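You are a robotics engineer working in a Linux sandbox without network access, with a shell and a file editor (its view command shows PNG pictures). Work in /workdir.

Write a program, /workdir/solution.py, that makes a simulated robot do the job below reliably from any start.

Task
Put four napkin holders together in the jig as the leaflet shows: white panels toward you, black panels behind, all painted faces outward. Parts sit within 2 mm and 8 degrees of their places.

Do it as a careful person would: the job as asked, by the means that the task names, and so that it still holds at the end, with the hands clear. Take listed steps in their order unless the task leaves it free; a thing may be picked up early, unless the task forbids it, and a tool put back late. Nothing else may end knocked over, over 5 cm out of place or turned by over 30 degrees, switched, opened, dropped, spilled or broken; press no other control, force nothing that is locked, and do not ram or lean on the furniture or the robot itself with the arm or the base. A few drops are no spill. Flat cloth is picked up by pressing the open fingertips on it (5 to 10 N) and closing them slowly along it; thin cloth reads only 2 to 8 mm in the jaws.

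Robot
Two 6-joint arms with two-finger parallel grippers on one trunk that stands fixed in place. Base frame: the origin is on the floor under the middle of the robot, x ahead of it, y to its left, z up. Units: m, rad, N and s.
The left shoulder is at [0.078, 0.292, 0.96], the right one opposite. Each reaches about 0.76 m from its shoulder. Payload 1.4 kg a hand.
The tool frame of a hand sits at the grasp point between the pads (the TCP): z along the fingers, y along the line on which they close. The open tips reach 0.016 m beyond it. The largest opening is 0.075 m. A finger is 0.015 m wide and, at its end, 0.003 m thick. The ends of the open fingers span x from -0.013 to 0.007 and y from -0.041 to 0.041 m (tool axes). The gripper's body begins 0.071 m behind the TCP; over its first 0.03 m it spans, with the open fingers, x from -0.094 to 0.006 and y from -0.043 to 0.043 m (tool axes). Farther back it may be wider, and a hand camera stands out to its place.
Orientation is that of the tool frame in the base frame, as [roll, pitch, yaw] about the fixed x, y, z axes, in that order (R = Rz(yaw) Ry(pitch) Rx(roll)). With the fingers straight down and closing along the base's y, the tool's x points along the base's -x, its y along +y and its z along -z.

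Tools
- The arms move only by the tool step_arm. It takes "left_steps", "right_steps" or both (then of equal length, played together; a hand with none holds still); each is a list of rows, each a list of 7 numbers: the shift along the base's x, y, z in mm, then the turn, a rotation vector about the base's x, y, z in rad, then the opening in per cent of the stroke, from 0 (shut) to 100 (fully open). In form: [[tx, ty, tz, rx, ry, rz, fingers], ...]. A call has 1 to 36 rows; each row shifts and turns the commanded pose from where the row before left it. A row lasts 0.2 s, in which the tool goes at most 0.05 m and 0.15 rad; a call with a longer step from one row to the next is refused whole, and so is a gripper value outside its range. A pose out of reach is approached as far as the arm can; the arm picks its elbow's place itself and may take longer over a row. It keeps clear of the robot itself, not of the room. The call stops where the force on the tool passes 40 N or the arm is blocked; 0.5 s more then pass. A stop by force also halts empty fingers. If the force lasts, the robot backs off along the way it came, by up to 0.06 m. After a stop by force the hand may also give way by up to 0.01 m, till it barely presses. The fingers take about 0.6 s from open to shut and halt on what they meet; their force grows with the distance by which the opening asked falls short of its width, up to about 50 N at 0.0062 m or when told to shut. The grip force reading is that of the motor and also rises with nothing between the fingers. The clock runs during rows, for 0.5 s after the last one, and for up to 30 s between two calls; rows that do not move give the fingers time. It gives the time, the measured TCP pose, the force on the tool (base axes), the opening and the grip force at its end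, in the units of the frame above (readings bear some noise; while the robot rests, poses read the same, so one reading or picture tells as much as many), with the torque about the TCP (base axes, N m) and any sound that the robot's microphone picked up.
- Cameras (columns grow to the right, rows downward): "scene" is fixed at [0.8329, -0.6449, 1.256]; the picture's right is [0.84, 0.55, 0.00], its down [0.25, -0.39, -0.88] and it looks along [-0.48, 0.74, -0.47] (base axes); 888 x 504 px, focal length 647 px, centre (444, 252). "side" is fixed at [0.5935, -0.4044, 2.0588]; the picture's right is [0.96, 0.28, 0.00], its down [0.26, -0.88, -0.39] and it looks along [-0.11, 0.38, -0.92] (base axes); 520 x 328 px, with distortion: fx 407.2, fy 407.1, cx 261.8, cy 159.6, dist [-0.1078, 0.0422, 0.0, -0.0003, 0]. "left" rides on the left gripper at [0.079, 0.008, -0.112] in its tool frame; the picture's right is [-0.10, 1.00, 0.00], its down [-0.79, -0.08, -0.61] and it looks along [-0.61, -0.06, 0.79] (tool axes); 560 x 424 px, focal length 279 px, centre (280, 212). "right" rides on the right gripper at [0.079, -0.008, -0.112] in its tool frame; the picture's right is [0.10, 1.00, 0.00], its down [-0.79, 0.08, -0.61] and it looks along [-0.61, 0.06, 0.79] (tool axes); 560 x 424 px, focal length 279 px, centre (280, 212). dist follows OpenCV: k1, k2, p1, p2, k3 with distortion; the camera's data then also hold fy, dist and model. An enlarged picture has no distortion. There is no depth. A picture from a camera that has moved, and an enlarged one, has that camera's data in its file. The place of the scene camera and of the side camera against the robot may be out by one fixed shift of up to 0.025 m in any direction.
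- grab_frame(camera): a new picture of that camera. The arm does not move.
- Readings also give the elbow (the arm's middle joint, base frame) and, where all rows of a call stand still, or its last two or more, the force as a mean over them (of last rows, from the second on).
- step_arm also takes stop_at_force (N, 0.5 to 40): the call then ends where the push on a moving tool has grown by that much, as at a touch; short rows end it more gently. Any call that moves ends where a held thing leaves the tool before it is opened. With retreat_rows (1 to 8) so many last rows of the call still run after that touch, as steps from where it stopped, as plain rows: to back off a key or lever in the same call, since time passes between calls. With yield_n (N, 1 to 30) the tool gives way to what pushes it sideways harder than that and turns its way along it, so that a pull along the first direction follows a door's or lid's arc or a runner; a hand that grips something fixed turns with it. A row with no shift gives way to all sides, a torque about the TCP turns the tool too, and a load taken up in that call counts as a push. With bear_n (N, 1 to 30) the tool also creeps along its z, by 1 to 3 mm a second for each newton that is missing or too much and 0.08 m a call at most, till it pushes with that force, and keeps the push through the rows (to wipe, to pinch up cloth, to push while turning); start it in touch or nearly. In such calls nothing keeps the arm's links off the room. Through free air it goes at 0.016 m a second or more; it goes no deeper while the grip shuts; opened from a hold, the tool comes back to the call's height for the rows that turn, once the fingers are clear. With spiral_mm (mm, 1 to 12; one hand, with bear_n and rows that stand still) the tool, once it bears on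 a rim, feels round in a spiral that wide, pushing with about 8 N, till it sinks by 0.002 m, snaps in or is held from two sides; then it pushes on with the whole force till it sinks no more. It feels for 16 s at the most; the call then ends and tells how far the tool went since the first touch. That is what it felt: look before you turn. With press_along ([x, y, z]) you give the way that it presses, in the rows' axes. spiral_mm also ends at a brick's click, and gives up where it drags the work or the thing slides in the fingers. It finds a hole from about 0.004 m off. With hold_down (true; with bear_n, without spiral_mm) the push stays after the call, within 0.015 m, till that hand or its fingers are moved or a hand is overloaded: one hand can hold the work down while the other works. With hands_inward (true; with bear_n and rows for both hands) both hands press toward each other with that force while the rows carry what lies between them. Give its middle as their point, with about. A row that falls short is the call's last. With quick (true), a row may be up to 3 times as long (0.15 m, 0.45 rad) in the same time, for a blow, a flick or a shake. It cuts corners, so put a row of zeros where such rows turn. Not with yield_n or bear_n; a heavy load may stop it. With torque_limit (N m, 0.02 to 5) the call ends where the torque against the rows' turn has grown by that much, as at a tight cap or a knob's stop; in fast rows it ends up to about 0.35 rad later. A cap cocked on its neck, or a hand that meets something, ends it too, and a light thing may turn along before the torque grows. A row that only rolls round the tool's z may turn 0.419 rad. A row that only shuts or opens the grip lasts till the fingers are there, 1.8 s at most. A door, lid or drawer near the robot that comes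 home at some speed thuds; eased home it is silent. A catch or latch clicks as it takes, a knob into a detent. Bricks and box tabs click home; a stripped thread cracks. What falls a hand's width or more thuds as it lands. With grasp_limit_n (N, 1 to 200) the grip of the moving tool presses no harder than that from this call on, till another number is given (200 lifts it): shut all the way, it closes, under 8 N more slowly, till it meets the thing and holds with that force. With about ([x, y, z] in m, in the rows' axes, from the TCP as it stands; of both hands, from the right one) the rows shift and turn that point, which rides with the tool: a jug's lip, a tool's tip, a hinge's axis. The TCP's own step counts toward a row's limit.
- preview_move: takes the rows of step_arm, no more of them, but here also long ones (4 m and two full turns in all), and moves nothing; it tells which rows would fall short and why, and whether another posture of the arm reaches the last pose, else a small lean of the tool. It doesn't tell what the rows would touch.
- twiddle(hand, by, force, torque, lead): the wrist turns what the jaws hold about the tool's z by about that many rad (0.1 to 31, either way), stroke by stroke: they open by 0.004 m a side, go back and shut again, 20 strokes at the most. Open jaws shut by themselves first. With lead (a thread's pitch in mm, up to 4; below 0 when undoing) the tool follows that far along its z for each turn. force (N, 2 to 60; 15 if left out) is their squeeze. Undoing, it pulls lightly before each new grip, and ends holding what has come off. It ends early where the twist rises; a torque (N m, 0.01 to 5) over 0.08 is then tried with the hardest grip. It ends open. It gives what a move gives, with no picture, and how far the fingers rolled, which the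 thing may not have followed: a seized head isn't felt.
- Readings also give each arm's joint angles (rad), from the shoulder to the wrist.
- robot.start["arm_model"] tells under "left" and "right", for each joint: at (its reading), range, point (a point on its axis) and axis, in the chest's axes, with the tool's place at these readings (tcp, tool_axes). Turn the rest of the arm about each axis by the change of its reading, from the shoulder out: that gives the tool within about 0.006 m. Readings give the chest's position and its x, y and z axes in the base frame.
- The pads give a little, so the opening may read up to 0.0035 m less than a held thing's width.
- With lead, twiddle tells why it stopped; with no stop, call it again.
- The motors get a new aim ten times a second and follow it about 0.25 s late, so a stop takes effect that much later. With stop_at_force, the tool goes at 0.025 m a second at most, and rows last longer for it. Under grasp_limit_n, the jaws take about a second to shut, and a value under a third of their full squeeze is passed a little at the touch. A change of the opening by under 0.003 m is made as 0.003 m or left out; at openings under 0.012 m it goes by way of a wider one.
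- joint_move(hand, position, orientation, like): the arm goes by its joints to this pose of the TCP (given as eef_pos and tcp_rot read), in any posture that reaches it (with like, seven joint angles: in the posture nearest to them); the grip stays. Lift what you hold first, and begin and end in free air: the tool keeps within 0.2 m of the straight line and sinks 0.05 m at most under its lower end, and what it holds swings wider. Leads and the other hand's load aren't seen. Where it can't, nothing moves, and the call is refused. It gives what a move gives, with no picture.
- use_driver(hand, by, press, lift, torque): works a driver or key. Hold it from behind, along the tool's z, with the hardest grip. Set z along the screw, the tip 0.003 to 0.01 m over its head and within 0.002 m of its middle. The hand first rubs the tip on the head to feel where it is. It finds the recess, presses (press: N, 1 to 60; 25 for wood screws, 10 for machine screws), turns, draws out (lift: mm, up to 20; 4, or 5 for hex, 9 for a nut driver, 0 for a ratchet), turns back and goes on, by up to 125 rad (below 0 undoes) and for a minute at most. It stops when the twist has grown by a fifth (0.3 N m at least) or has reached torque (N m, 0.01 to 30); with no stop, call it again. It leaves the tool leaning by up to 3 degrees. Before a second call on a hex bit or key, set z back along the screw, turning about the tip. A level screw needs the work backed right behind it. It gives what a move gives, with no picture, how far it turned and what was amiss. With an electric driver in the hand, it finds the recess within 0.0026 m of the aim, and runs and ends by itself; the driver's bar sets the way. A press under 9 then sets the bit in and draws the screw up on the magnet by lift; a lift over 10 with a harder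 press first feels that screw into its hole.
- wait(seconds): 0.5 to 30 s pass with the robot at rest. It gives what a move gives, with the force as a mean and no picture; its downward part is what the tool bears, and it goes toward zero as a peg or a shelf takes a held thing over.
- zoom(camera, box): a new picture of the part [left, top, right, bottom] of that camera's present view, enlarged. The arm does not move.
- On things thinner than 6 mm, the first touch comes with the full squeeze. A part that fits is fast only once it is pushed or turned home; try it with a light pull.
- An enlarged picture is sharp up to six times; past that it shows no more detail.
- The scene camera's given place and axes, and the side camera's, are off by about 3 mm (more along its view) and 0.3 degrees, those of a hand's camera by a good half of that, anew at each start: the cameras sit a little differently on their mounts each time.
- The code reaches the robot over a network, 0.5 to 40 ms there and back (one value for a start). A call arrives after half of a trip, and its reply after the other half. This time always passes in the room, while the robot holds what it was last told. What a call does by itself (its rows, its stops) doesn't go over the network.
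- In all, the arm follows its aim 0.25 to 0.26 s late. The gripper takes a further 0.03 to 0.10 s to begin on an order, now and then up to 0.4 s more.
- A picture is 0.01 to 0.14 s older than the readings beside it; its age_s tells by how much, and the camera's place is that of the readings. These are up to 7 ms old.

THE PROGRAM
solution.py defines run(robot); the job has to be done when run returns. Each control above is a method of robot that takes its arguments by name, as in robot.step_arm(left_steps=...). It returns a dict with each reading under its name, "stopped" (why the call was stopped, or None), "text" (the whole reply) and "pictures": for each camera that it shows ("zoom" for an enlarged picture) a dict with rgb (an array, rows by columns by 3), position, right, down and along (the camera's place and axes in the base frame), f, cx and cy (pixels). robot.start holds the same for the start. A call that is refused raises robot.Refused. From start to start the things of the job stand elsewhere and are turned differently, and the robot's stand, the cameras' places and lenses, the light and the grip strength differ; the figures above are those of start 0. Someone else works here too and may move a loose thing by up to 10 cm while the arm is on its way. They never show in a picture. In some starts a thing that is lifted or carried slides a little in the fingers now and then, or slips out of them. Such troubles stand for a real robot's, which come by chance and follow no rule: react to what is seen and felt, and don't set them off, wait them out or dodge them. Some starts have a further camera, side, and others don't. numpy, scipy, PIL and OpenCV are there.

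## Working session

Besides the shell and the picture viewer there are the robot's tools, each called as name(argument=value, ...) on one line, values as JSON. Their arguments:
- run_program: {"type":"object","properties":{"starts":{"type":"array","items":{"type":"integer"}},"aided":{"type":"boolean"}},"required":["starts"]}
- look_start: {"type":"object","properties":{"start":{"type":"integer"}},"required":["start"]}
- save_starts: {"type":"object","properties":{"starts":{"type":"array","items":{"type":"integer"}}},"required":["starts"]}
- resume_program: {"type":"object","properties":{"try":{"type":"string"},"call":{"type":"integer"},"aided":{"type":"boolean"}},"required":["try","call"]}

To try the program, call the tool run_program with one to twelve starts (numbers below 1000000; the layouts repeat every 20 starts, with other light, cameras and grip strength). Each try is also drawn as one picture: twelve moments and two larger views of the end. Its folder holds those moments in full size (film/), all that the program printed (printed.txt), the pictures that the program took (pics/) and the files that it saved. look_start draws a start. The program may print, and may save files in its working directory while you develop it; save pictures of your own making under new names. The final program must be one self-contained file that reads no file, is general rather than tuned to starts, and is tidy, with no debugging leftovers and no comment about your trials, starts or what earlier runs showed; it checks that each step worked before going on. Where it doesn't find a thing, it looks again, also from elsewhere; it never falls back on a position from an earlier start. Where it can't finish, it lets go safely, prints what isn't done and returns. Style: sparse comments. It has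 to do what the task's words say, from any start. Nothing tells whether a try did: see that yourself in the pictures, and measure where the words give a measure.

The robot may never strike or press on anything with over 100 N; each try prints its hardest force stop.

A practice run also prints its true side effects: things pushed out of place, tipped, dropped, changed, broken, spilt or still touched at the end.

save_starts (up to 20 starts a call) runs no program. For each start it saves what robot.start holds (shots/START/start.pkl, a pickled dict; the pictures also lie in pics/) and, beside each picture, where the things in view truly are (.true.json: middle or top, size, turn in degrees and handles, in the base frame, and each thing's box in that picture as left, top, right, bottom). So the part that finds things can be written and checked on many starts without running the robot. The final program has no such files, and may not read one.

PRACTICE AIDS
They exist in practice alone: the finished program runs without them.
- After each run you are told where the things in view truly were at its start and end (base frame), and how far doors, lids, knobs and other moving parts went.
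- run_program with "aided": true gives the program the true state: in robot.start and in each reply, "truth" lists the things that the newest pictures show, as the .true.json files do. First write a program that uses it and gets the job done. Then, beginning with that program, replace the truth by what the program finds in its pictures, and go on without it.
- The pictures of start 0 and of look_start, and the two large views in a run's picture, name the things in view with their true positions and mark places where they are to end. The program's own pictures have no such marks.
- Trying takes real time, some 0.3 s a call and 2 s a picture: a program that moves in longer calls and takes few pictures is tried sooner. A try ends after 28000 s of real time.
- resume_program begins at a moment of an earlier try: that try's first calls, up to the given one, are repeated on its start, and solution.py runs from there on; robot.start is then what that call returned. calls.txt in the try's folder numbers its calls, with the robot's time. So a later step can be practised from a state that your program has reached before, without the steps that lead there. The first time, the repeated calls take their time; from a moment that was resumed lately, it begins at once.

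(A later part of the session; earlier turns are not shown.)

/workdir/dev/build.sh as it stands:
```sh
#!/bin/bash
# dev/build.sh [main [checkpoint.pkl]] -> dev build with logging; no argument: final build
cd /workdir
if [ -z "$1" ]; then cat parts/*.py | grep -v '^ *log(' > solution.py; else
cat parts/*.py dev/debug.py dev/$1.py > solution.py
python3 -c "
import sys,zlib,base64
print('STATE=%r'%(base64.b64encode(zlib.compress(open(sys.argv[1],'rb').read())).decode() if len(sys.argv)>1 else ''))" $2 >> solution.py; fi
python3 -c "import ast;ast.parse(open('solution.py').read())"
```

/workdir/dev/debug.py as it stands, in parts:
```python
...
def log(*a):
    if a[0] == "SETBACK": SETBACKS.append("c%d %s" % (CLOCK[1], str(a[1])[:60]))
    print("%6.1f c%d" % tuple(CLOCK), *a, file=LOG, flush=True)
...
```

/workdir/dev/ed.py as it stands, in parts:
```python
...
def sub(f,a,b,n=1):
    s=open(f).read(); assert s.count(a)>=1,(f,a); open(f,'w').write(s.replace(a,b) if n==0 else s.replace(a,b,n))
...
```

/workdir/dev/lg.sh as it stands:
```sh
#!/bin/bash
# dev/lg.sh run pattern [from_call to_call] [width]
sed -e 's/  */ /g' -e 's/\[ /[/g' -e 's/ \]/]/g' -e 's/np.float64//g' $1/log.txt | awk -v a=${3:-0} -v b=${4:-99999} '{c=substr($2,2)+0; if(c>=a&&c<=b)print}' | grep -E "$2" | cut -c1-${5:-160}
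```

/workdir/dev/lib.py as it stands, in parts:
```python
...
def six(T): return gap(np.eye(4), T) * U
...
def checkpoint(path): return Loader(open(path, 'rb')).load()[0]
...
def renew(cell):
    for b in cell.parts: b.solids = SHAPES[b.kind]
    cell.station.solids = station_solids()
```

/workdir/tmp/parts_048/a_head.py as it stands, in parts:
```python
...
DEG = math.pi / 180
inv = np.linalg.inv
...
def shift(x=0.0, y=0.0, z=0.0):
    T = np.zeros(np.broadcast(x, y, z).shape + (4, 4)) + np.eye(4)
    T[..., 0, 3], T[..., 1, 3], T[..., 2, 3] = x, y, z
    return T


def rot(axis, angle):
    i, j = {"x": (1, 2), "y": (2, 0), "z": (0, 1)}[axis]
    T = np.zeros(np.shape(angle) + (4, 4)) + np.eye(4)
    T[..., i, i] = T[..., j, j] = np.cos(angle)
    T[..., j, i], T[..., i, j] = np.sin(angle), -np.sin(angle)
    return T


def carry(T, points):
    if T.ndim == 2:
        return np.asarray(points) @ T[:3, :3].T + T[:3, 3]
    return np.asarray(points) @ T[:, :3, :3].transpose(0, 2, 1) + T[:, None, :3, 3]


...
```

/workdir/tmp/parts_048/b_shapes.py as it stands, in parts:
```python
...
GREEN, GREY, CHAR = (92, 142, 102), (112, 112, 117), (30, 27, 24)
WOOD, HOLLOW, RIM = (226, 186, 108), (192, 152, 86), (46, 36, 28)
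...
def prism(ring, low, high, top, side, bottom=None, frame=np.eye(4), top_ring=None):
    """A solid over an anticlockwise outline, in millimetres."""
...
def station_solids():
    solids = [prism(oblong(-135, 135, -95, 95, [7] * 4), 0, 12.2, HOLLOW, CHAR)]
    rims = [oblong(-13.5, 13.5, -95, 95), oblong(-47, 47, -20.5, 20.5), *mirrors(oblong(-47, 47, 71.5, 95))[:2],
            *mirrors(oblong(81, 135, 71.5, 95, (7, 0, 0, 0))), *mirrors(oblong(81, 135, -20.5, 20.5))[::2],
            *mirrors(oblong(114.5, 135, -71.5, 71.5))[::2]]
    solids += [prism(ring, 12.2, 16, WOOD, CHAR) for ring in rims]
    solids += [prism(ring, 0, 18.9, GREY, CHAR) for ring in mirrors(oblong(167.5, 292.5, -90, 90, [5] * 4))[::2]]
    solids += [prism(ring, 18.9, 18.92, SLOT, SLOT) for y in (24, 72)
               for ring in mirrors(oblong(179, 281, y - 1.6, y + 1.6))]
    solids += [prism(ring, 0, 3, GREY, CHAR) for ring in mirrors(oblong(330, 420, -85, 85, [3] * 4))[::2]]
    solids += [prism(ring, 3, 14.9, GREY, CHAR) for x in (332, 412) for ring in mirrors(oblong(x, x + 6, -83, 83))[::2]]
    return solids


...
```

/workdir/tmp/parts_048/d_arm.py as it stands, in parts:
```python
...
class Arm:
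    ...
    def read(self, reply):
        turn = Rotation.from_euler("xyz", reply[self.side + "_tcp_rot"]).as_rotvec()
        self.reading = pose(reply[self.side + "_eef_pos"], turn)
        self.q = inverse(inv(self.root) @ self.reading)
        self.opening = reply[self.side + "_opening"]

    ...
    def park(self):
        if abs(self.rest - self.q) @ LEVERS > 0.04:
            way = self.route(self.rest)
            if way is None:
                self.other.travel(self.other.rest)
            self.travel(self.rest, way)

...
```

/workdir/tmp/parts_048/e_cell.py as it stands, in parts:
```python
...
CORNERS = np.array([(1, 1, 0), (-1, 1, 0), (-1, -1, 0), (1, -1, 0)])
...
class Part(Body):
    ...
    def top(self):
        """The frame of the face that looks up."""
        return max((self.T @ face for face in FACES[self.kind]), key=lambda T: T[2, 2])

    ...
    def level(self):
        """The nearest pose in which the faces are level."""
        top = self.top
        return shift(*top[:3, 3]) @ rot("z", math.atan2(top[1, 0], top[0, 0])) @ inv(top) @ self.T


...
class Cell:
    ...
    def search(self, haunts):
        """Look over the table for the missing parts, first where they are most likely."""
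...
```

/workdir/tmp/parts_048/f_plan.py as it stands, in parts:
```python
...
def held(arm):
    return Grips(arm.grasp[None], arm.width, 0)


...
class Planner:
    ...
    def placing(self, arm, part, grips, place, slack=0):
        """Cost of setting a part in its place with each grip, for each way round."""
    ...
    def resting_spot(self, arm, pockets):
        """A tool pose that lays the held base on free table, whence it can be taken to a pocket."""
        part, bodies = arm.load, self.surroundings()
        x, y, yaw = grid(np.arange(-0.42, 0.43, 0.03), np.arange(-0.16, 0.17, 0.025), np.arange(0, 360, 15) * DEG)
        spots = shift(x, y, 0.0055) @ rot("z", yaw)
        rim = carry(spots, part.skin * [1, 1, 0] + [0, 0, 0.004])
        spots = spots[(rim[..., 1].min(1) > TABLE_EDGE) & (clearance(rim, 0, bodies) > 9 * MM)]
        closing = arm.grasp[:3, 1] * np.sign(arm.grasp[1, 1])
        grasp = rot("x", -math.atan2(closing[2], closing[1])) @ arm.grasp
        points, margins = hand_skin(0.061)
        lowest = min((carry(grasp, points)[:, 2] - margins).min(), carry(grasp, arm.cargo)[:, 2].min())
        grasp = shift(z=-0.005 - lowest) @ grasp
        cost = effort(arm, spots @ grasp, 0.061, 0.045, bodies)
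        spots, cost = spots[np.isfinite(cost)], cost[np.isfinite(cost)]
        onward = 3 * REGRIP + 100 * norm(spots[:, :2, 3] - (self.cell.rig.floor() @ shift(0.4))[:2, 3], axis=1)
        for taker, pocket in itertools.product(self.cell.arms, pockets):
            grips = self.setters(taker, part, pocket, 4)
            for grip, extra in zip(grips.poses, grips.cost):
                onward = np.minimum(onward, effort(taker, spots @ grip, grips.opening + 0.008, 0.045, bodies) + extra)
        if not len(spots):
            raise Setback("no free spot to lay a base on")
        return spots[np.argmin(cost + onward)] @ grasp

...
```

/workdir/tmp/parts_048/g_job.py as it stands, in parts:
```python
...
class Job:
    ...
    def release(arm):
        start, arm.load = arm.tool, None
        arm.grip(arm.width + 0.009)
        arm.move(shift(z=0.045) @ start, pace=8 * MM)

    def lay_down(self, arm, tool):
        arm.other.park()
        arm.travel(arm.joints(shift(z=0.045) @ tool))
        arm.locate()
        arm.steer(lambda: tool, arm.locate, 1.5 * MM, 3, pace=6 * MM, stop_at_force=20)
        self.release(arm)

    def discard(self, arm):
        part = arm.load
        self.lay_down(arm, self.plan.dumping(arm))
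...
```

```bash
cd /workdir && dev/lg.sh runs/048_start197 "CHOOSE|GRIP|HOLD|LOOK|FINAL|SETBACK|LAY_DOWN|STOP" 100 360 150; echo; dev/lg.sh runs/048_start196 "CHOOSE|GRIP|HOLD|LOOK|FINAL|SETBACK|LAY_DOWN|STOP" 60 240 130
```

```text
 190.0 c103 HOLD left [-3.21 -0.11 12.73 0.16 167.06 0.4] [0.15 0.23 0.17]
 194.0 c106 LOOK err [0.13 -1.97 46.29 -0.25 0.06 -0.24]
 195.9 c108 LOOK err [0.66 -0.39 15.25 -0.23 -0.06 -0.21]
 197.4 c110 LOOK err [0.59 2.54 11.38 6.89 -3.39 0.07]
 198.9 c112 LOOK err [3.39 2.41 9.09 7.11 -3.6 -0.32]
 200.1 c114 LOOK err [2.79 2.01 6.8 7.21 -3.81 -0.31]
 205.8 c116 LOOK err [0.54 -0.48 0.15 0.43 -0.04 0.06]
 211.8 c120 FINAL err [0.73 -0.59 -0.33 0.01 -0.18 -0.02]
 211.8 c120 CHOOSE base [402.69 1.8 18.28 -14.15 -11.24 106.23] [(-34.5), (-38.2)] ('right', array([-40.61, 0. , 10.12, 0. , 128. , 0.]), array([21.77
 239.5 c139 GRIP err [0.68 -0.96 0.05 0.12 0.18 0.16]
 244.2 c142 STOP stopped in row 3 (right hand): the held thing left the tool; the commanded pose is now the measured one
 244.2 c142 SETBACK a base part is no longer where it was
 251.2 c146 CHOOSE base [410.54 -5.6 20.41 -16.65 -12.25 108.62] [(-7.4), (-37.7)] ('right', array([-28.64, 0. , 9.03, 0. , 121.5 , 0.]), array([22.28
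 265.2 c157 GRIP err [0.59 0.58 0. 0.08 0.15 0.04]
 269.8 c161 HOLD right [-22.48 1.75 9. 1.36 120.68 -0.77] [inf inf]
 269.8 c161 LAY_DOWN right 
 294.3 c172 CHOOSE base [119.92 -135.61 33.26 0.22 -0.02 14.9] [(-7.4), (-59.5)] ('left', array([-3.6 , 0. , 12.31, 0. , 167. , 0.]), array([0.48]))
 320.0 c181 CHOOSE base [127.78 -130.8 5.66 0.01 -0.07 14.] [(-34.2), (-59.5)] ('left', array([-9.34, 0. , 12.49, 0. , 160.5 , 0.]), array([0.55]))
 325.1 c185 SETBACK a base part is no longer where it was
 344.7 c192 CHOOSE base [76.22 -169.14 5.43 0.02 0.01 13.2] [(-6.4), (-59.3)] ('left', array([-7.01, 0. , 12.44, 0. , 154. , 0.]), array([0.74]))
 369.6 c204 GRIP err [-0.39 0. 0.6 -0. 0.18 -0.19]
 373.6 c208 HOLD left [-7.65 0.03 12.38 -0.14 154.26 0.02] [0.15 0.12]
 377.9 c212 LOOK err [1.66 -1.45 46.18 0.31 -0.31 -0.07]
 379.7 c214 LOOK err [-0.49 0.11 15.58 0.1 -0.05 0.21]
 381.1 c216 LOOK err [-1.64 2.49 12.57 6.44 3.3 0.03]
 382.7 c218 LOOK err [-3.13 2.25 7.47 6.8 3.91 -0.05]
 388.3 c220 LOOK err [0.62 -0.66 0.28 0.51 -0.03 -0.1]
 394.4 c224 FINAL err [0.56 -0.56 -0.01 -0.03 -0.05 -0.03]
 394.4 c224 CHOOSE base [-123.75 -153.03 5.37 0.01 0.01 84.9] [(-33.8)] ('left', array([35.01, -0. , 12.44, -175.39, 0. , 40.49]), array([26.2]))
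 407.4 c232 GRIP err [0.55 0.75 0.21 0.12 -0.12 0.28]
 411.4 c236 HOLD left [35.75 0.07 12.29 175.11 0.85 -40.1] [0.13]
 419.0 c239 LOOK err [-0.48 -2.93 46.39 -0.53 0.15 -0.77]
 420.7 c241 LOOK err [-0.6 0.19 14.98 0.15 -0.02 -0.]
 422.0 c243 LOOK err [2.11 -0.52 12.62 -6.62 -3.35 0.31]
 423.6 c245 LOOK err [2.18 -1.31 7.2 -7. -3.47 0.31]
 429.1 c247 LOOK err [0.06 -2.08 3.18 -1.96 -0.08 0.36]
 430.9 c249 LOOK err [0.08 -0.26 10.22 -1.11 0.21 0.73]
 432.0 c251 LOOK err [-0.89 0.64 14. 0.21 0.2 -0.09]
 433.4 c253 LOOK err [3.37 -2.53 15.23 -6.5 -3.47 -0.41]
 435.1 c255 LOOK err [3.27 -1.43 7.3 -6.72 -3.59 0.62]
 440.7 c257 LOOK err [-0.34 -2.05 3.18 -2. -0.19 0.12]
 442.4 c259 LOOK err [-0.72 -0.33 11.62 -1.06 0.1 0.34]
 443.5 c261 LOOK err [-0.65 0.99 13.3 0.09 0.22 0.07]
 444.9 c263 LOOK err [1.34 2.16 13.33 6.97 -3.06 0.13]
 446.5 c265 LOOK err [2.82 1.94 8.44 7.15 -3.53 -0.28]
 452.0 c267 LOOK err [0.63 1.94 3.38 1.2 -0.16 -0.01]
 453.8 c269 LOOK err [-0.59 -0.13 11.29 0.57 0.13 0.06]
 454.9 c271 LOOK err [1.96 -1.25 14.55 -0.03 -0.2 -0.42]
 456.3 c273 LOOK err [-4.25 1.75 12.47 6.79 3.49 0.29]
 457.8 c275 LOOK err [-2.77 2.04 8.41 6.89 3.39 0.23]
 458.9 c277 LOOK err [-2.59 2. 7.61 6.83 3.46 0.21]
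 464.4 c279 LOOK err [2.23 1.92 3.95 1.49 -0.99 0.31]
 466.2 c280 SETBACK the base part does not go in
 467.9 c282 HOLD left [35.77 0.02 12.17 175.27 0.18 -40.39] [0.13]
 470.0 c286 LOOK err [-0.08 -0.85 44.34 -0.29 0.04 -0.27]
 471.6 c288 LOOK err [0.6 -0.11 14.23 -0.3 0. -0.22]
 473.0 c290 LOOK err [-3.44 1.96 10.23 7.04 3.79 0.32]
 474.3 c292 LOOK err [-3.4 1.92 7.82 7.08 3.4 0.32]
 479.8 c294 LOOK err [0.13 1.81 4.09 0.85 -0.3 0.15]
 481.5 c296 LOOK err [0.15 0.9 11.88 0.53 -0.24 0.09]
 482.6 c298 LOOK err [0.7 -0.63 14.93 -0.22 -0.29 -0.09]
 483.9 c300 LOOK err [1.94 -1.72 14.66 -6.74 -3.48 -0.25]
 485.7 c302 LOOK err [2.9 -2.08 7.6 -7.06 -3.66 0.11]
 491.2 c304 LOOK err [0.65 -1.59 3.25 -1.99 -0.26 0.53]
 493.0 c306 LOOK err [-0.44 0.65 10.23 -1.07 0.07 0.59]
 494.1 c308 LOOK err [0.1 1.05 14.88 0.38 0.05 0.22]
 495.4 c310 LOOK err [2.24 -2.64 14.34 -6.37 -3.19 -0.11]
 497.1 c312 LOOK err [3.33 -1.68 6.83 -7.34 -3.42 -0.1]
 502.7 c314 LOOK err [0.04 -2.12 3.42 -1.94 -0.45 0.11]
 504.4 c316 LOOK err [-1.45 0.64 11.66 -0.65 0.05 0.43]
 505.6 c318 LOOK err [-0.65 0.83 13.87 0.18 -0.03 0.4]
 506.9 c320 LOOK err [-0.78 2.08 13.69 7.16 3.51 0.08]
 508.4 c322 LOOK err [-2.63 1.09 7.93 7.02 3.6 -0.03]
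 513.9 c324 LOOK err [1.63 2.69 4.12 1.29 -1.05 0.45]
 515.7 c325 SETBACK the base part does not go in
 517.4 c327 HOLD left [35.42 -0.01 11.84 -175.41 0.01 40.1] [0.13]
 517.4 c327 LAY_DOWN left 
 530.1 c336 CHOOSE base [90.09 -159.08 6.51 0.39 0.1 -179.7] [(-59.1)] ('left', array([7.6 , -0. , 12.31, -178.84, 0. , 20.38]), array([0.93]))
 538.5 c344 GRIP err [-0.1 -0.83 -0.4 0.33 0.3 -0.13]
 542.5 c348 HOLD left [7.8 0.02 11.77 -178.83 0.23 20.47] [0.22]
 546.3 c351 LOOK err [-0.04 -0.35 46.96 0.18 -0.09 0.36]
 548.0 c353 LOOK err [-1.19 -0.42 13.79 -0.06 0.41 -0.14]
 549.4 c355 LOOK err [0.97 2.7 11.85 6.74 -3.73 -0.1]
 551.0 c357 LOOK err [2.93 1.53 8.75 7.19 -3.43 -0.35]
 552.1 c359 LOOK err [3.34 1.56 7.17 7.15 -3.52 -0.35]

 121.8 c61 FINAL err [0.53 -0.6 -0.13 0.13 -0.36 -0.]
 121.8 c61 CHOOSE base [-133.97 -18.12 21.42 -0.03 -0.02 90.15] [(-158.9), (-59.3), (-59.2)] ('left', array([-28. , -0. , 11.3, -1
 135.9 c71 GRIP err [0.7 0.2 0.26 -0.03 -0.08 -0.24]
 139.8 c75 HOLD left [-27.92 0.02 10.74 179.91 -1.19 0.17] [0.29 inf 0.24]
 148.0 c79 LOOK err [-2.43 1.04 43.85 -0.09 0.46 -0.03]
 149.7 c81 LOOK err [0.21 0.17 16.78 0.33 -0.07 -0.1]
 151.0 c83 LOOK err [0.17 -1.74 10.37 -6.61 -3.13 -0.04]
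 152.2 c85 LOOK err [3.4 -2.14 13.35 -6.88 -3.52 -0.15]
 153.7 c87 LOOK err [3.89 -1.93 8.35 -7.1 -3.67 0.26]
 159.4 c89 LOOK err [-0.67 -2.54 3.46 -1.44 -0.04 0.22]
 161.2 c91 LOOK err [-1.37 -0.06 8.92 -0.61 0.07 0.16]
 162.3 c93 LOOK err [-0.37 0.68 14.01 0.25 0.16 0.11]
 163.6 c95 LOOK err [-0.77 1.23 15.65 6.79 3.16 -0.14]
 164.7 c97 LOOK err [-2.27 0.69 13.36 6.71 3.4 0.19]
 166.2 c99 LOOK err [-3. 1.99 7.53 6.98 3.75 0.06]
 171.7 c101 LOOK err [-0.44 2.24 3.39 1.78 -0.05 0.24]
 173.5 c103 LOOK err [-1.45 1.65 10.88 1.16 0.17 0.24]
 174.6 c105 LOOK err [0.36 -1.38 14.27 -0.46 -0.1 -0.2]
 175.9 c107 LOOK err [1.65 -0.6 14. -6.9 -3.09 0.25]
 177.5 c109 LOOK err [1.96 -1.17 9.21 -6.86 -3.71 0.12]
 178.6 c111 LOOK err [3.13 -0.79 7.12 -6.91 -3.72 0.19]
 184.2 c113 LOOK err [0.34 -2.72 3.22 -1.34 -0.16 0.12]
 185.9 c115 LOOK err [-0.22 -2.8 10.07 -1.23 -0.12 0.03]
 187.1 c117 LOOK err [0.23 0.43 13.87 0.16 0.15 -0.06]
 188.4 c119 LOOK err [0.96 -2.36 12.67 -6.78 -3.5 -0.01]
 190.0 c121 LOOK err [3.84 -1.27 10.21 -6.76 -3.33 0.04]
 191.3 c123 LOOK err [3.44 -2.51 6.28 -7.22 -3.51 0.28]
 196.8 c125 LOOK err [-0.63 -2.55 3.96 -0.97 0.14 0.36]
 198.6 c126 SETBACK the base part does not go in
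 200.4 c128 HOLD left [-27.9 0.17 10.58 179.96 -0.2 -0.76] [0.28 inf 0.23]
 202.4 c132 LOOK err [-0.07 1.58 44.31 0.05 -0.17 0.11]
 204.2 c134 LOOK err [1.59 1.54 15.94 0.1 0.15 0.01]
 205.6 c136 LOOK err [1.55 -3.51 11.12 -6.87 -2.87 -0.02]
 206.8 c138 LOOK err [1.33 -2.25 11.21 -7.15 -3.35 0.02]
 208.2 c140 LOOK err [2.62 -1.12 9.89 -6.95 -3.76 0.09]
 209.6 c142 LOOK err [2.2 -1.34 7.88 -6.95 -3.82 0.11]
 215.1 c144 LOOK err [-0.47 -2.72 4.34 -1.38 0.8 0.39]
 216.9 c146 LOOK err [1.38 -0.23 8.3 -0.58 0.29 0.3]
 218.1 c148 LOOK err [0.78 1.3 14.93 0.14 0.01 0.29]
 219.5 c150 LOOK err [0.18 1.43 13.37 7.03 -3.28 -0.28]
 221.1 c152 LOOK err [2.54 1.72 9.42 7.03 -3.26 -0.19]
 222.3 c154 LOOK err [3.2 1.41 7.98 6.99 -3.26 -0.22]
 227.9 c156 LOOK err [-0.63 0.91 5.33 0.56 0.44 -0.08]
 229.6 c158 LOOK err [0.4 1.27 11.31 0.62 0.23 -0.09]
 230.8 c160 LOOK err [-0. -0.58 13.18 0.05 0.12 -0.08]
 232.2 c162 LOOK err [0.67 1.24 12.77 6.21 -3.33 -0.06]
 233.9 c164 LOOK err [3.2 1.09 8.54 6.89 -3.98 -0.28]
 239.5 c166 LOOK err [0.35 2.18 4.1 1.87 0.65 -0.03]
 241.3 c168 LOOK err [0.46 0.26 10.33 0.98 0.4 -0.1]
 242.5 c170 LOOK err [1.19 -0.92 13.72 -0.15 -0.19 0.08]
 243.9 c172 LOOK err [-1.56 2.52 15.02 6.67 3.46 0.04]
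 245.6 c174 LOOK err [-4.58 1.96 7.74 7.01 3.28 0.56]
 251.4 c176 LOOK err [0.05 2.27 4.08 1.68 0.5 -0.39]
 253.2 c177 SETBACK the base part does not go in
 254.9 c179 HOLD left [-27.7 0.18 10.31 179.67 0.04 -2.08] [0.27 inf 0.22]
 254.9 c179 LAY_DOWN left 
 272.9 c189 CHOOSE base [-419.85 166.01 7.24 0.21 -0.2 -29.78] [(-59.2), (-59.1), (-58.7)] ('left', array([-0.4 , -0. , 12.31, -17
 283.9 c202 GRIP err [-0.51 0.79 0.21 0.04 0.16 0.03]
 287.9 c206 HOLD left [-1.34 0.12 12.17 -178.75 -0.11 20.9] [0.16 1.15 0.15]
 298.6 c211 LOOK err [-1.98 1.98 44.32 0.07 -0.11 -0.06]
 300.5 c213 LOOK err [-0.24 0.21 16.41 0.17 -0.6 0.29]
 301.9 c215 LOOK err [1.77 0.79 11.67 6.73 -2.4 -0.22]
 303.4 c217 LOOK err [2.29 1.03 6.97 7. -3.58 -0.15]
 309.0 c219 LOOK err [0.06 -0.49 0.63 0.54 0.02 -0.07]
 314.5 c223 FINAL err [0.03 -0.42 0.42 -0.04 -0.05 -0.1]
 314.5 c223 CHOOSE base [76.75 -160.82 5.47 -0. -0.01 107.7] [(-59.5), (-59.2)] ('left', array([3.6 , -0. , 12.31, -178.84, 0. , 2
 328.8 c233 GRIP err [0.59 -0.88 -0.32 -0.14 0.03 -0.35]
 332.8 c237 HOLD left [2.59 0.11 11.89 178.67 -0.21 -20.76] [0.16 0.82]
 339.6 c240 LOOK err [1.07 -1.43 46.14 0.11 -0.01 -0.38]
```

```bash
cd /workdir && cat dev/lib.py dev/ed.py; dev/lg.sh runs/048_start192 "CHOOSE|GRIP|HOLD|FINAL|SETBACK|LAY_DOWN|STOP" 150 260 150; echo; dev/lg.sh runs/048_start196 "VERIFY|SETBACK|INSPECT|FINAL|INSERT" 440 500 150; echo; dev/lg.sh runs/048_start195 "SETBACK|CHOOSE|HOLD|GRIP|INSERT|HAND_OVER|LAY" 290 345 150
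```

```text
import glob, json, pickle, sys, time, os
for f in sorted(glob.glob('/workdir/parts/*.py')): exec(open(f).read())
from PIL import Image
np.set_printoptions(precision=2, suppress=True, linewidth=170)
U = np.repeat([1000, 1 / DEG], 3)
def six(T): return gap(np.eye(4), T) * U
def picture(path):
    p = json.load(open(path[:-4] + '.json')); p['rgb'] = np.array(Image.open(path).convert('RGB')); return p
class Fake:
    def __init__(s, start): s.start = pickle.load(open(f'/workdir/shots/{start}/start.pkl', 'rb'))
class Loader(pickle.Unpickler):
    def persistent_load(self, k): return None if k == "robot" else globals()[k]
def _noview(d):
    v = View.__new__(View); v.__dict__.update(d); v.covers = []; v.rgb = np.zeros((v.size[1], v.size[0], 3), np.float32); return v
def checkpoint(path): return Loader(open(path, 'rb')).load()[0]
def replay(cell, arm, path, locate=True):
    v = View(picture(path)); q = inverse(inv(arm.root) @ v.stated @ inv(inv(arm.reading0) @ arm.lens.stated)); cell.rig.moved(arm, q - arm.q); arm.q = q
    cell.shoot = lambda *a: v; cell.sync()
    return arm.locate() if locate else arm.place_view(v)
def prepare(cell, start):
    s = Fake(start % 20).start
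    for arm in cell.arms: arm.reading0 = pose(s[arm.side + '_eef_pos'], Rotation.from_euler('xyz', s[arm.side + '_tcp_rot']).as_rotvec())
@functools.cache
def pic_index(run):
    fs = sorted(glob.glob(f'{run}/pics/*.json')); fs = [f for f in fs if 'true' not in f]
    js = [json.load(open(f)) for f in fs]
    return fs, np.array([[*j['position'], *j['along'], *j['right'], j['f'] / 1e3, j['cx'] / 1e3, j['cy'] / 1e3] for j in js])
def load_fit(run, n):
    views, covers, body, T, scene, prior, share, count = Loader(open(f'{run}/f{n:04d}.pkl', 'rb')).load()
    fs, keys = pic_index(run)
    for v, c in zip(views, covers):
        v.covers = c; d = abs(keys - np.r_[v.stated[:3, 3], v.stated[:3, 2], v.stated[:3, 0], v.f / 1e3, (v.centre + .5) / 1e3]).max(1)
        if d.min() < 3e-4: v.file = fs[d.argmin()]; v.rgb = View(picture(v.file[:-5] + '.png')).rgb
        else: print('no picture', v.name, d.min())
    return views, body, T, scene, prior, share, count
def wire(view, bodies, scene):
    im = np.clip(view.rgb[..., ::-1], 0, 255).astype(np.uint8).copy()
    for b, col in zip(bodies, [(0, 255, 255), (0, 0, 255), (255, 255, 0), (255, 0, 255)] * 9):
        p, _ = outline(view, b, 4)
        if len(p):
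            for x in view.project(p[view.shows(p, scene, .4 * MM)])[0]: cv2.circle(im, tuple(np.rint(x * 16).astype(int)), 12, col, -1, cv2.LINE_AA, 4)
    return im
def pics_by_call(run):
    import re
    names = sorted({n for n in re.findall(r"\b([lrs]\d+z?)\b", open(f'{run}/log.txt').read())}, key=lambda n: int(n.strip('lrsz')))
    fs = [f for f in sorted(glob.glob(f'{run}/pics/*.png'), key=lambda f: int(os.path.basename(f).split('_')[0])) if not os.path.basename(f).startswith('000')]
    eye = json.load(open(glob.glob(f'{run}/pics/*_scene.json')[0]))['position']
    names = [n for n in names if n[0] != 's']; fs = [f for f in fs if norm(np.subtract(json.load(open(f[:-4] + '.json'))['position'], eye)) > .01]
    assert len(names) == len(fs), (len(names), len(fs))
    return dict(zip(names, fs))
def prepare(cell, start):
    s = Fake(start % 20).start
    for arm in cell.arms: arm.nominal = inv(pose(s[arm.side + '_eef_pos'], Rotation.from_euler('xyz', s[arm.side + '_tcp_rot']).as_rotvec())) @ View(s['pictures'][arm.side]).stated
def replay(cell, arm, path, locate=True):
    v = View(picture(path)); q = inverse(inv(arm.root) @ v.stated @ inv(arm.nominal)); cell.rig.moved(arm, q - arm.q); arm.q = q
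    cell.shoot = lambda *a: v; cell.sync()
    return arm.locate() if locate else arm.place_view(v)
def draw(view, targets, scene, spacing=5):
    im = np.clip(view.rgb[..., ::-1], 0, 255).astype(np.uint8).copy(); im = cv2.resize(im, None, fx=3, fy=3, interpolation=cv2.INTER_CUBIC)
    e = Edges(view, targets, scene, 3, spacing)
    if len(e.points):
        for p, a, b in zip(e.pixels, *e.peaks()):
            cv2.circle(im, tuple(np.rint((p * 3 + 1) * 16).astype(int)), 32, (255, 255, 0) if b > .3 and abs(a) < 1 else (255, 0, 0) if b > .3 else (0, 0, 255), -1, cv2.LINE_AA, 4)
    return im
def crop(im, view, body, size=480):
    c = view.project(carry(body.T, body.corners).mean(0))[0] * 3; x, y = np.clip(c - size / 2, 0, np.array(im.shape[1::-1]) - size).astype(int)
    return im[y:y + size, x:x + size]
def renew(cell):
    for b in cell.parts: b.solids = SHAPES[b.kind]
    cell.station.solids = station_solids()
A_,B,C,D,E_,F,G=['parts/'+n+'.py' for n in 'a_head b_shapes c_vision d_arm e_cell f_plan g_job'.split()]
def sub(f,a,b,n=1):
    s=open(f).read(); assert s.count(a)>=1,(f,a); open(f,'w').write(s.replace(a,b) if n==0 else s.replace(a,b,n))
def between(f,a,b,new):
    s=open(f).read(); i=s.index(a); j=s.index(b,i) if b else len(s); open(f,'w').write(s[:i]+new+s[j:])
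 256.4 c151 FINAL err [0.44 0.12 0.23 0.03 -0.05 0.07]
 256.4 c151 CHOOSE base [445.25 -41.98 15.53 -0.69 10.25 -1.72] [(40.0)] None
 305.4 c179 CHOOSE base [446.83 -17.98 15.33 2.19 9.8 29.] [(-37.6)] ('right', array([-55.64, 0. , 9.03, 0. , 121.5 , 0.]), array([22.4]))
 320.5 c193 GRIP err [-0.02 -0.68 -0.32 0.14 -0.05 0.16]
 324.6 c197 HOLD right [-48.19 -0.04 8.36 0.06 121.11 0.16] [inf]
 324.6 c197 LAY_DOWN right 
 345.8 c206 CHOOSE base [90.82 -134.97 34.07 0.07 -0.46 -0.11] [(-59.2)] ('left', array([-10.07, 0. , 11.7 , 0. , 141. , 0.]), array([0.83]))
 369.1 c213 SETBACK a base part is no longer where it was
 384.7 c218 CHOOSE base [98.41 -134.19 5.4 0.03 -0.01 -0.14] [(-59.1)] ('left', array([-6.07, 0. , 11.7 , 0. , 141. , 0.]), array([0.9]))
 405.4 c228 GRIP err [0.12 -0.27 -0.26 -0.05 -0.14 -0.05]
 410.0 c232 HOLD left [-5.79 0.03 11.34 -0. 140.82 -0.08] [0.18]
 430.7 c248 FINAL err [0.4 -0.42 0.05 0.01 -0.07 -0.06]
 430.7 c248 CHOOSE black [230. 72. 11.5 0. 0. 0.] [(166.6), (70.7), (-6.3), (-100.6)] ('left', array([-38., 0., 57., 0., 120., 0.]), array([43.39]))
 441.0 c256 GRIP err [-0.52 -0.85 -0.58 0.1 -0.06 -0.04]
 446.6 c259 HOLD left [-37.99 0. 56.04 0. 119.81 -0.] [inf inf]

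 735.8 c458 FINAL err [-0.52 -0.19 -0.03 -2.38 -0.09 -0.03]
 735.8 c458 VERIFY black back left True [0.16 0.16 0.26 -0.56 0.03 0.12]
 754.3 c476 VERIFY black back right True [-0.08 2.96 -0.12 -2.34 0.05 1.12]
 754.3 c476 SETBACK the back right black panel seems to have left its place
 754.3 c476 INSPECT
 788.3 c490 VERIFY black back right True [-0.48 0.81 0.38 -3.26 -0.01 0.02]
 788.3 c490 VERIFY black back left True [0.28 0.32 0.13 -0.66 0.16 -0.01]

 515.5 c302 CHOOSE black [230. 24. 11.5 0. 0. 0.] [(166.3), (70.5), (-6.5)] ('left', array([-38., 0., 57., 0., 120., 0.]), array([41.5]))
 543.1 c318 SETBACK the left arm is held back
 544.8 c319 CHOOSE black [230.02 24.28 11.49 -0.05 0. 0.15] [(166.8), (71.2), (-6.9)] ('left', array([-26., 0., 57., 0., 120., 0.]), array([41.65]))
 551.9 c328 GRIP err [-0.9 -0.25 0.36 0.16 0.28 0.11]
 556.8 c331 HOLD left [-26.28 0. 58.34 -0. 119.87 0.] [inf]
 556.8 c331 HAND_OVER left 
```

```bash
cd /workdir && cat > dev/t_rimstat.py <<'EOF'
import glob,re,numpy as np
from scipy.spatial.transform import Rotation
rows=[]
for f in sorted(glob.glob('runs/04[0-8]_start*/log.txt')+glob.glob('runs/03[0-9]_start*/log.txt')):
    L=open(f).read().split('\n'); cur=None
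    for l in L:
        m=re.search(r'HOLD (\w+) \[([^\]]*)\] \[([^\]]*)\]',l)
        if m:
            g=np.array(m.group(2).split(),float); cur=[f,g,0,m.group(3)]
            continue
        if cur is None: continue
        if 'LOOK err' in l: cur[2]+=1
        if 'LAY_DOWN' in l or 'HAND_OVER' in l: cur=None; continue
        if 'FINAL' in l or 'SETBACK' in l:
            g=cur[1]
            if g[2]<20 and cur[2]:
                R=Rotation.from_rotvec(g[3:]*np.pi/180).as_matrix(); tip=g[:3]+16*R[:,2]
                rows.append((abs(tip[0]),tip[2],np.degrees(np.arccos(-R[2,2])),cur[2],'FINAL' in l,cur[0][5:17]))
            cur=None
rows.sort()
print(len(rows))
for lo,hi in ((0,4),(4,8),(8,11),(11,14),(14,20),(20,60)):
    r=[x for x in rows if lo<=x[0]<hi]
    if r: print(lo,hi,len(r),'ok',sum(x[4] for x in r),'looks %.1f'%np.mean([x[3] for x in r]))
for r in rows:
    if r[0]>11 or not r[4]: print('%.1f %.1f %.0f'%r[:3],r[3:])
EOF
python3 dev/t_rimstat.py
```

```text
220
0 4 188 ok 188 looks 6.0
4 8 23 ok 23 looks 5.8
14 20 3 ok 3 looks 8.0
20 60 6 ok 0 looks 22.7
15.1 -4.0 13 (11, True, '043_start162')
15.1 -1.4 39 (7, True, '039_start129')
15.7 -1.0 33 (6, True, '035_start122')
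27.9 -5.3 0 (24, False, '048_start196')
28.0 -5.4 0 (23, False, '048_start196')
28.8 -2.2 26 (20, False, '048_start197')
28.8 -2.1 26 (21, False, '048_start197')
36.3 -2.1 26 (23, False, '034_start107')
36.5 -2.9 23 (25, False, '034_start107')
```

```bash
cd /workdir && python3 - <<'EOF'
exec(open('dev/ed.py').read())
sub(B,'''    solids += [prism(ring, 12.2, 16, WOOD, CHAR) for ring in rims]
''','''    solids += [prism(ring, 12.2, 16, WOOD, CHAR) for ring in rims]
    # The rims show their edges on the pockets' floor, but are solid right down to the table.
    for rim in solids[1:]:
        rim.offsets[-2] = rim.low[2] = 0
''')
sub(F,'''        lowest = min((carry(grasp, points)[:, 2] - margins).min(), carry(grasp, arm.cargo)[:, 2].min())
        grasp = shift(z=-0.005 - lowest) @ grasp
''','''        # Where the hand would meet the table first, the base goes down with its far end leading.
        grasps = rot("y", np.arange(-12, 13, 2) * DEG) @ grasp
        lowest = np.minimum((carry(grasps, points)[..., 2] - margins).min(1), carry(grasps, arm.cargo)[..., 2].min(1))
        grasp = shift(z=-0.005 - lowest.max()) @ grasps[lowest.argmax()]
''')
sub(G,'''    def lay_down(self, arm, tool):
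        arm.other.park()
''','''    def lay_down(self, arm, tool):
        part = arm.load
        arm.other.park()
''')
sub(G,'''stop_at_force=20)
        self.release(arm)

    def discard''','''stop_at_force=20)
        self.release(arm)
        part.T = shift(z=2 * part.half[2] - part.top[2, 3]) @ part.level()

    def discard''')
EOF
cat > dev/t_rim2.py <<'EOF'
exec(open('/workdir/dev/lib.py').read())
import re
for run,call in (('runs/048_start196',75),('runs/048_start197',236),('runs/048_start197',161),('runs/048_start192',197),('runs/048_start197',208)):
    ks=sorted(glob.glob(run+'/k*.pkl')); k=[x for x in ks if int(x[-8:-4])<=call][-1]
    job=checkpoint(k); cell=job.cell; renew(cell)
    arm=next((a for a in cell.arms if a.load),None)
    if not arm: print(k,'nothing held'); continue
    part=arm.load
    print(k,six(arm.grasp),[job.plan.placing(arm,part,held(arm),p,slack=s).min().round(2) for p in job.steps[0] if not p.part for s in (1,1.5)])
    tool=job.plan.resting_spot(arm,[p for p in job.steps[0] if not p.part]); T=tool@inv(arm.grasp)
    print('   rest',six(T),'corner heights',carry(T,CORNERS*[.05,.025,0]-[0,0,.0051])[:,2]*1000)
EOF
python3 dev/t_rim2.py
```

```text
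runs/048_start196/k0075.pkl [-27.92   0.02  10.74 179.91  -1.19   0.17] [np.float64(inf), np.float64(inf), np.float64(inf), np.float64(inf), np.float64(inf), np.float64(inf)]
   rest [-420.    165.      5.77    0.03   -0.11 -150.  ] corner heights [0.7  0.7  0.63 0.63]
runs/048_start197/k0236.pkl [ 35.75   0.07  12.29 175.11   0.85 -40.1 ] [np.float64(inf), np.float64(inf)]
   rest [  90.   -160.      5.7     0.      0.35  180.  ] corner heights [0.69 0.69 0.5  0.5 ]
runs/048_start197/k0161.pkl [-22.48   1.75   9.     1.36 120.68  -0.77] [np.float64(inf), np.float64(inf), np.float64(inf), np.float64(inf)]
   rest [ 120.   -135.     12.51   -1.05    7.95   14.98] corner heights [ 0.5  14.42 14.42  0.5 ]
runs/048_start192/k0197.pkl [-48.19  -0.04   8.36   0.06 121.11   0.16] [np.float64(inf), np.float64(inf)]
   rest [  90.   -135.     12.11   -0.14    6.      0.01] corner heights [ 1.75 12.21 12.33  1.87]
runs/048_start197/k0208.pkl [ -7.65   0.03  12.38  -0.14 154.26   0.02] [np.float64(0.15), np.float64(0.14), np.float64(0.12), np.float64(0.12)]
   rest [  60.   -135.      5.6     0.01    0.      0.  ] corner heights [0.51 0.51 0.5  0.5 ]
```

```bash
cd /workdir && dev/build.sh main_t
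```

```text
(no output)
```

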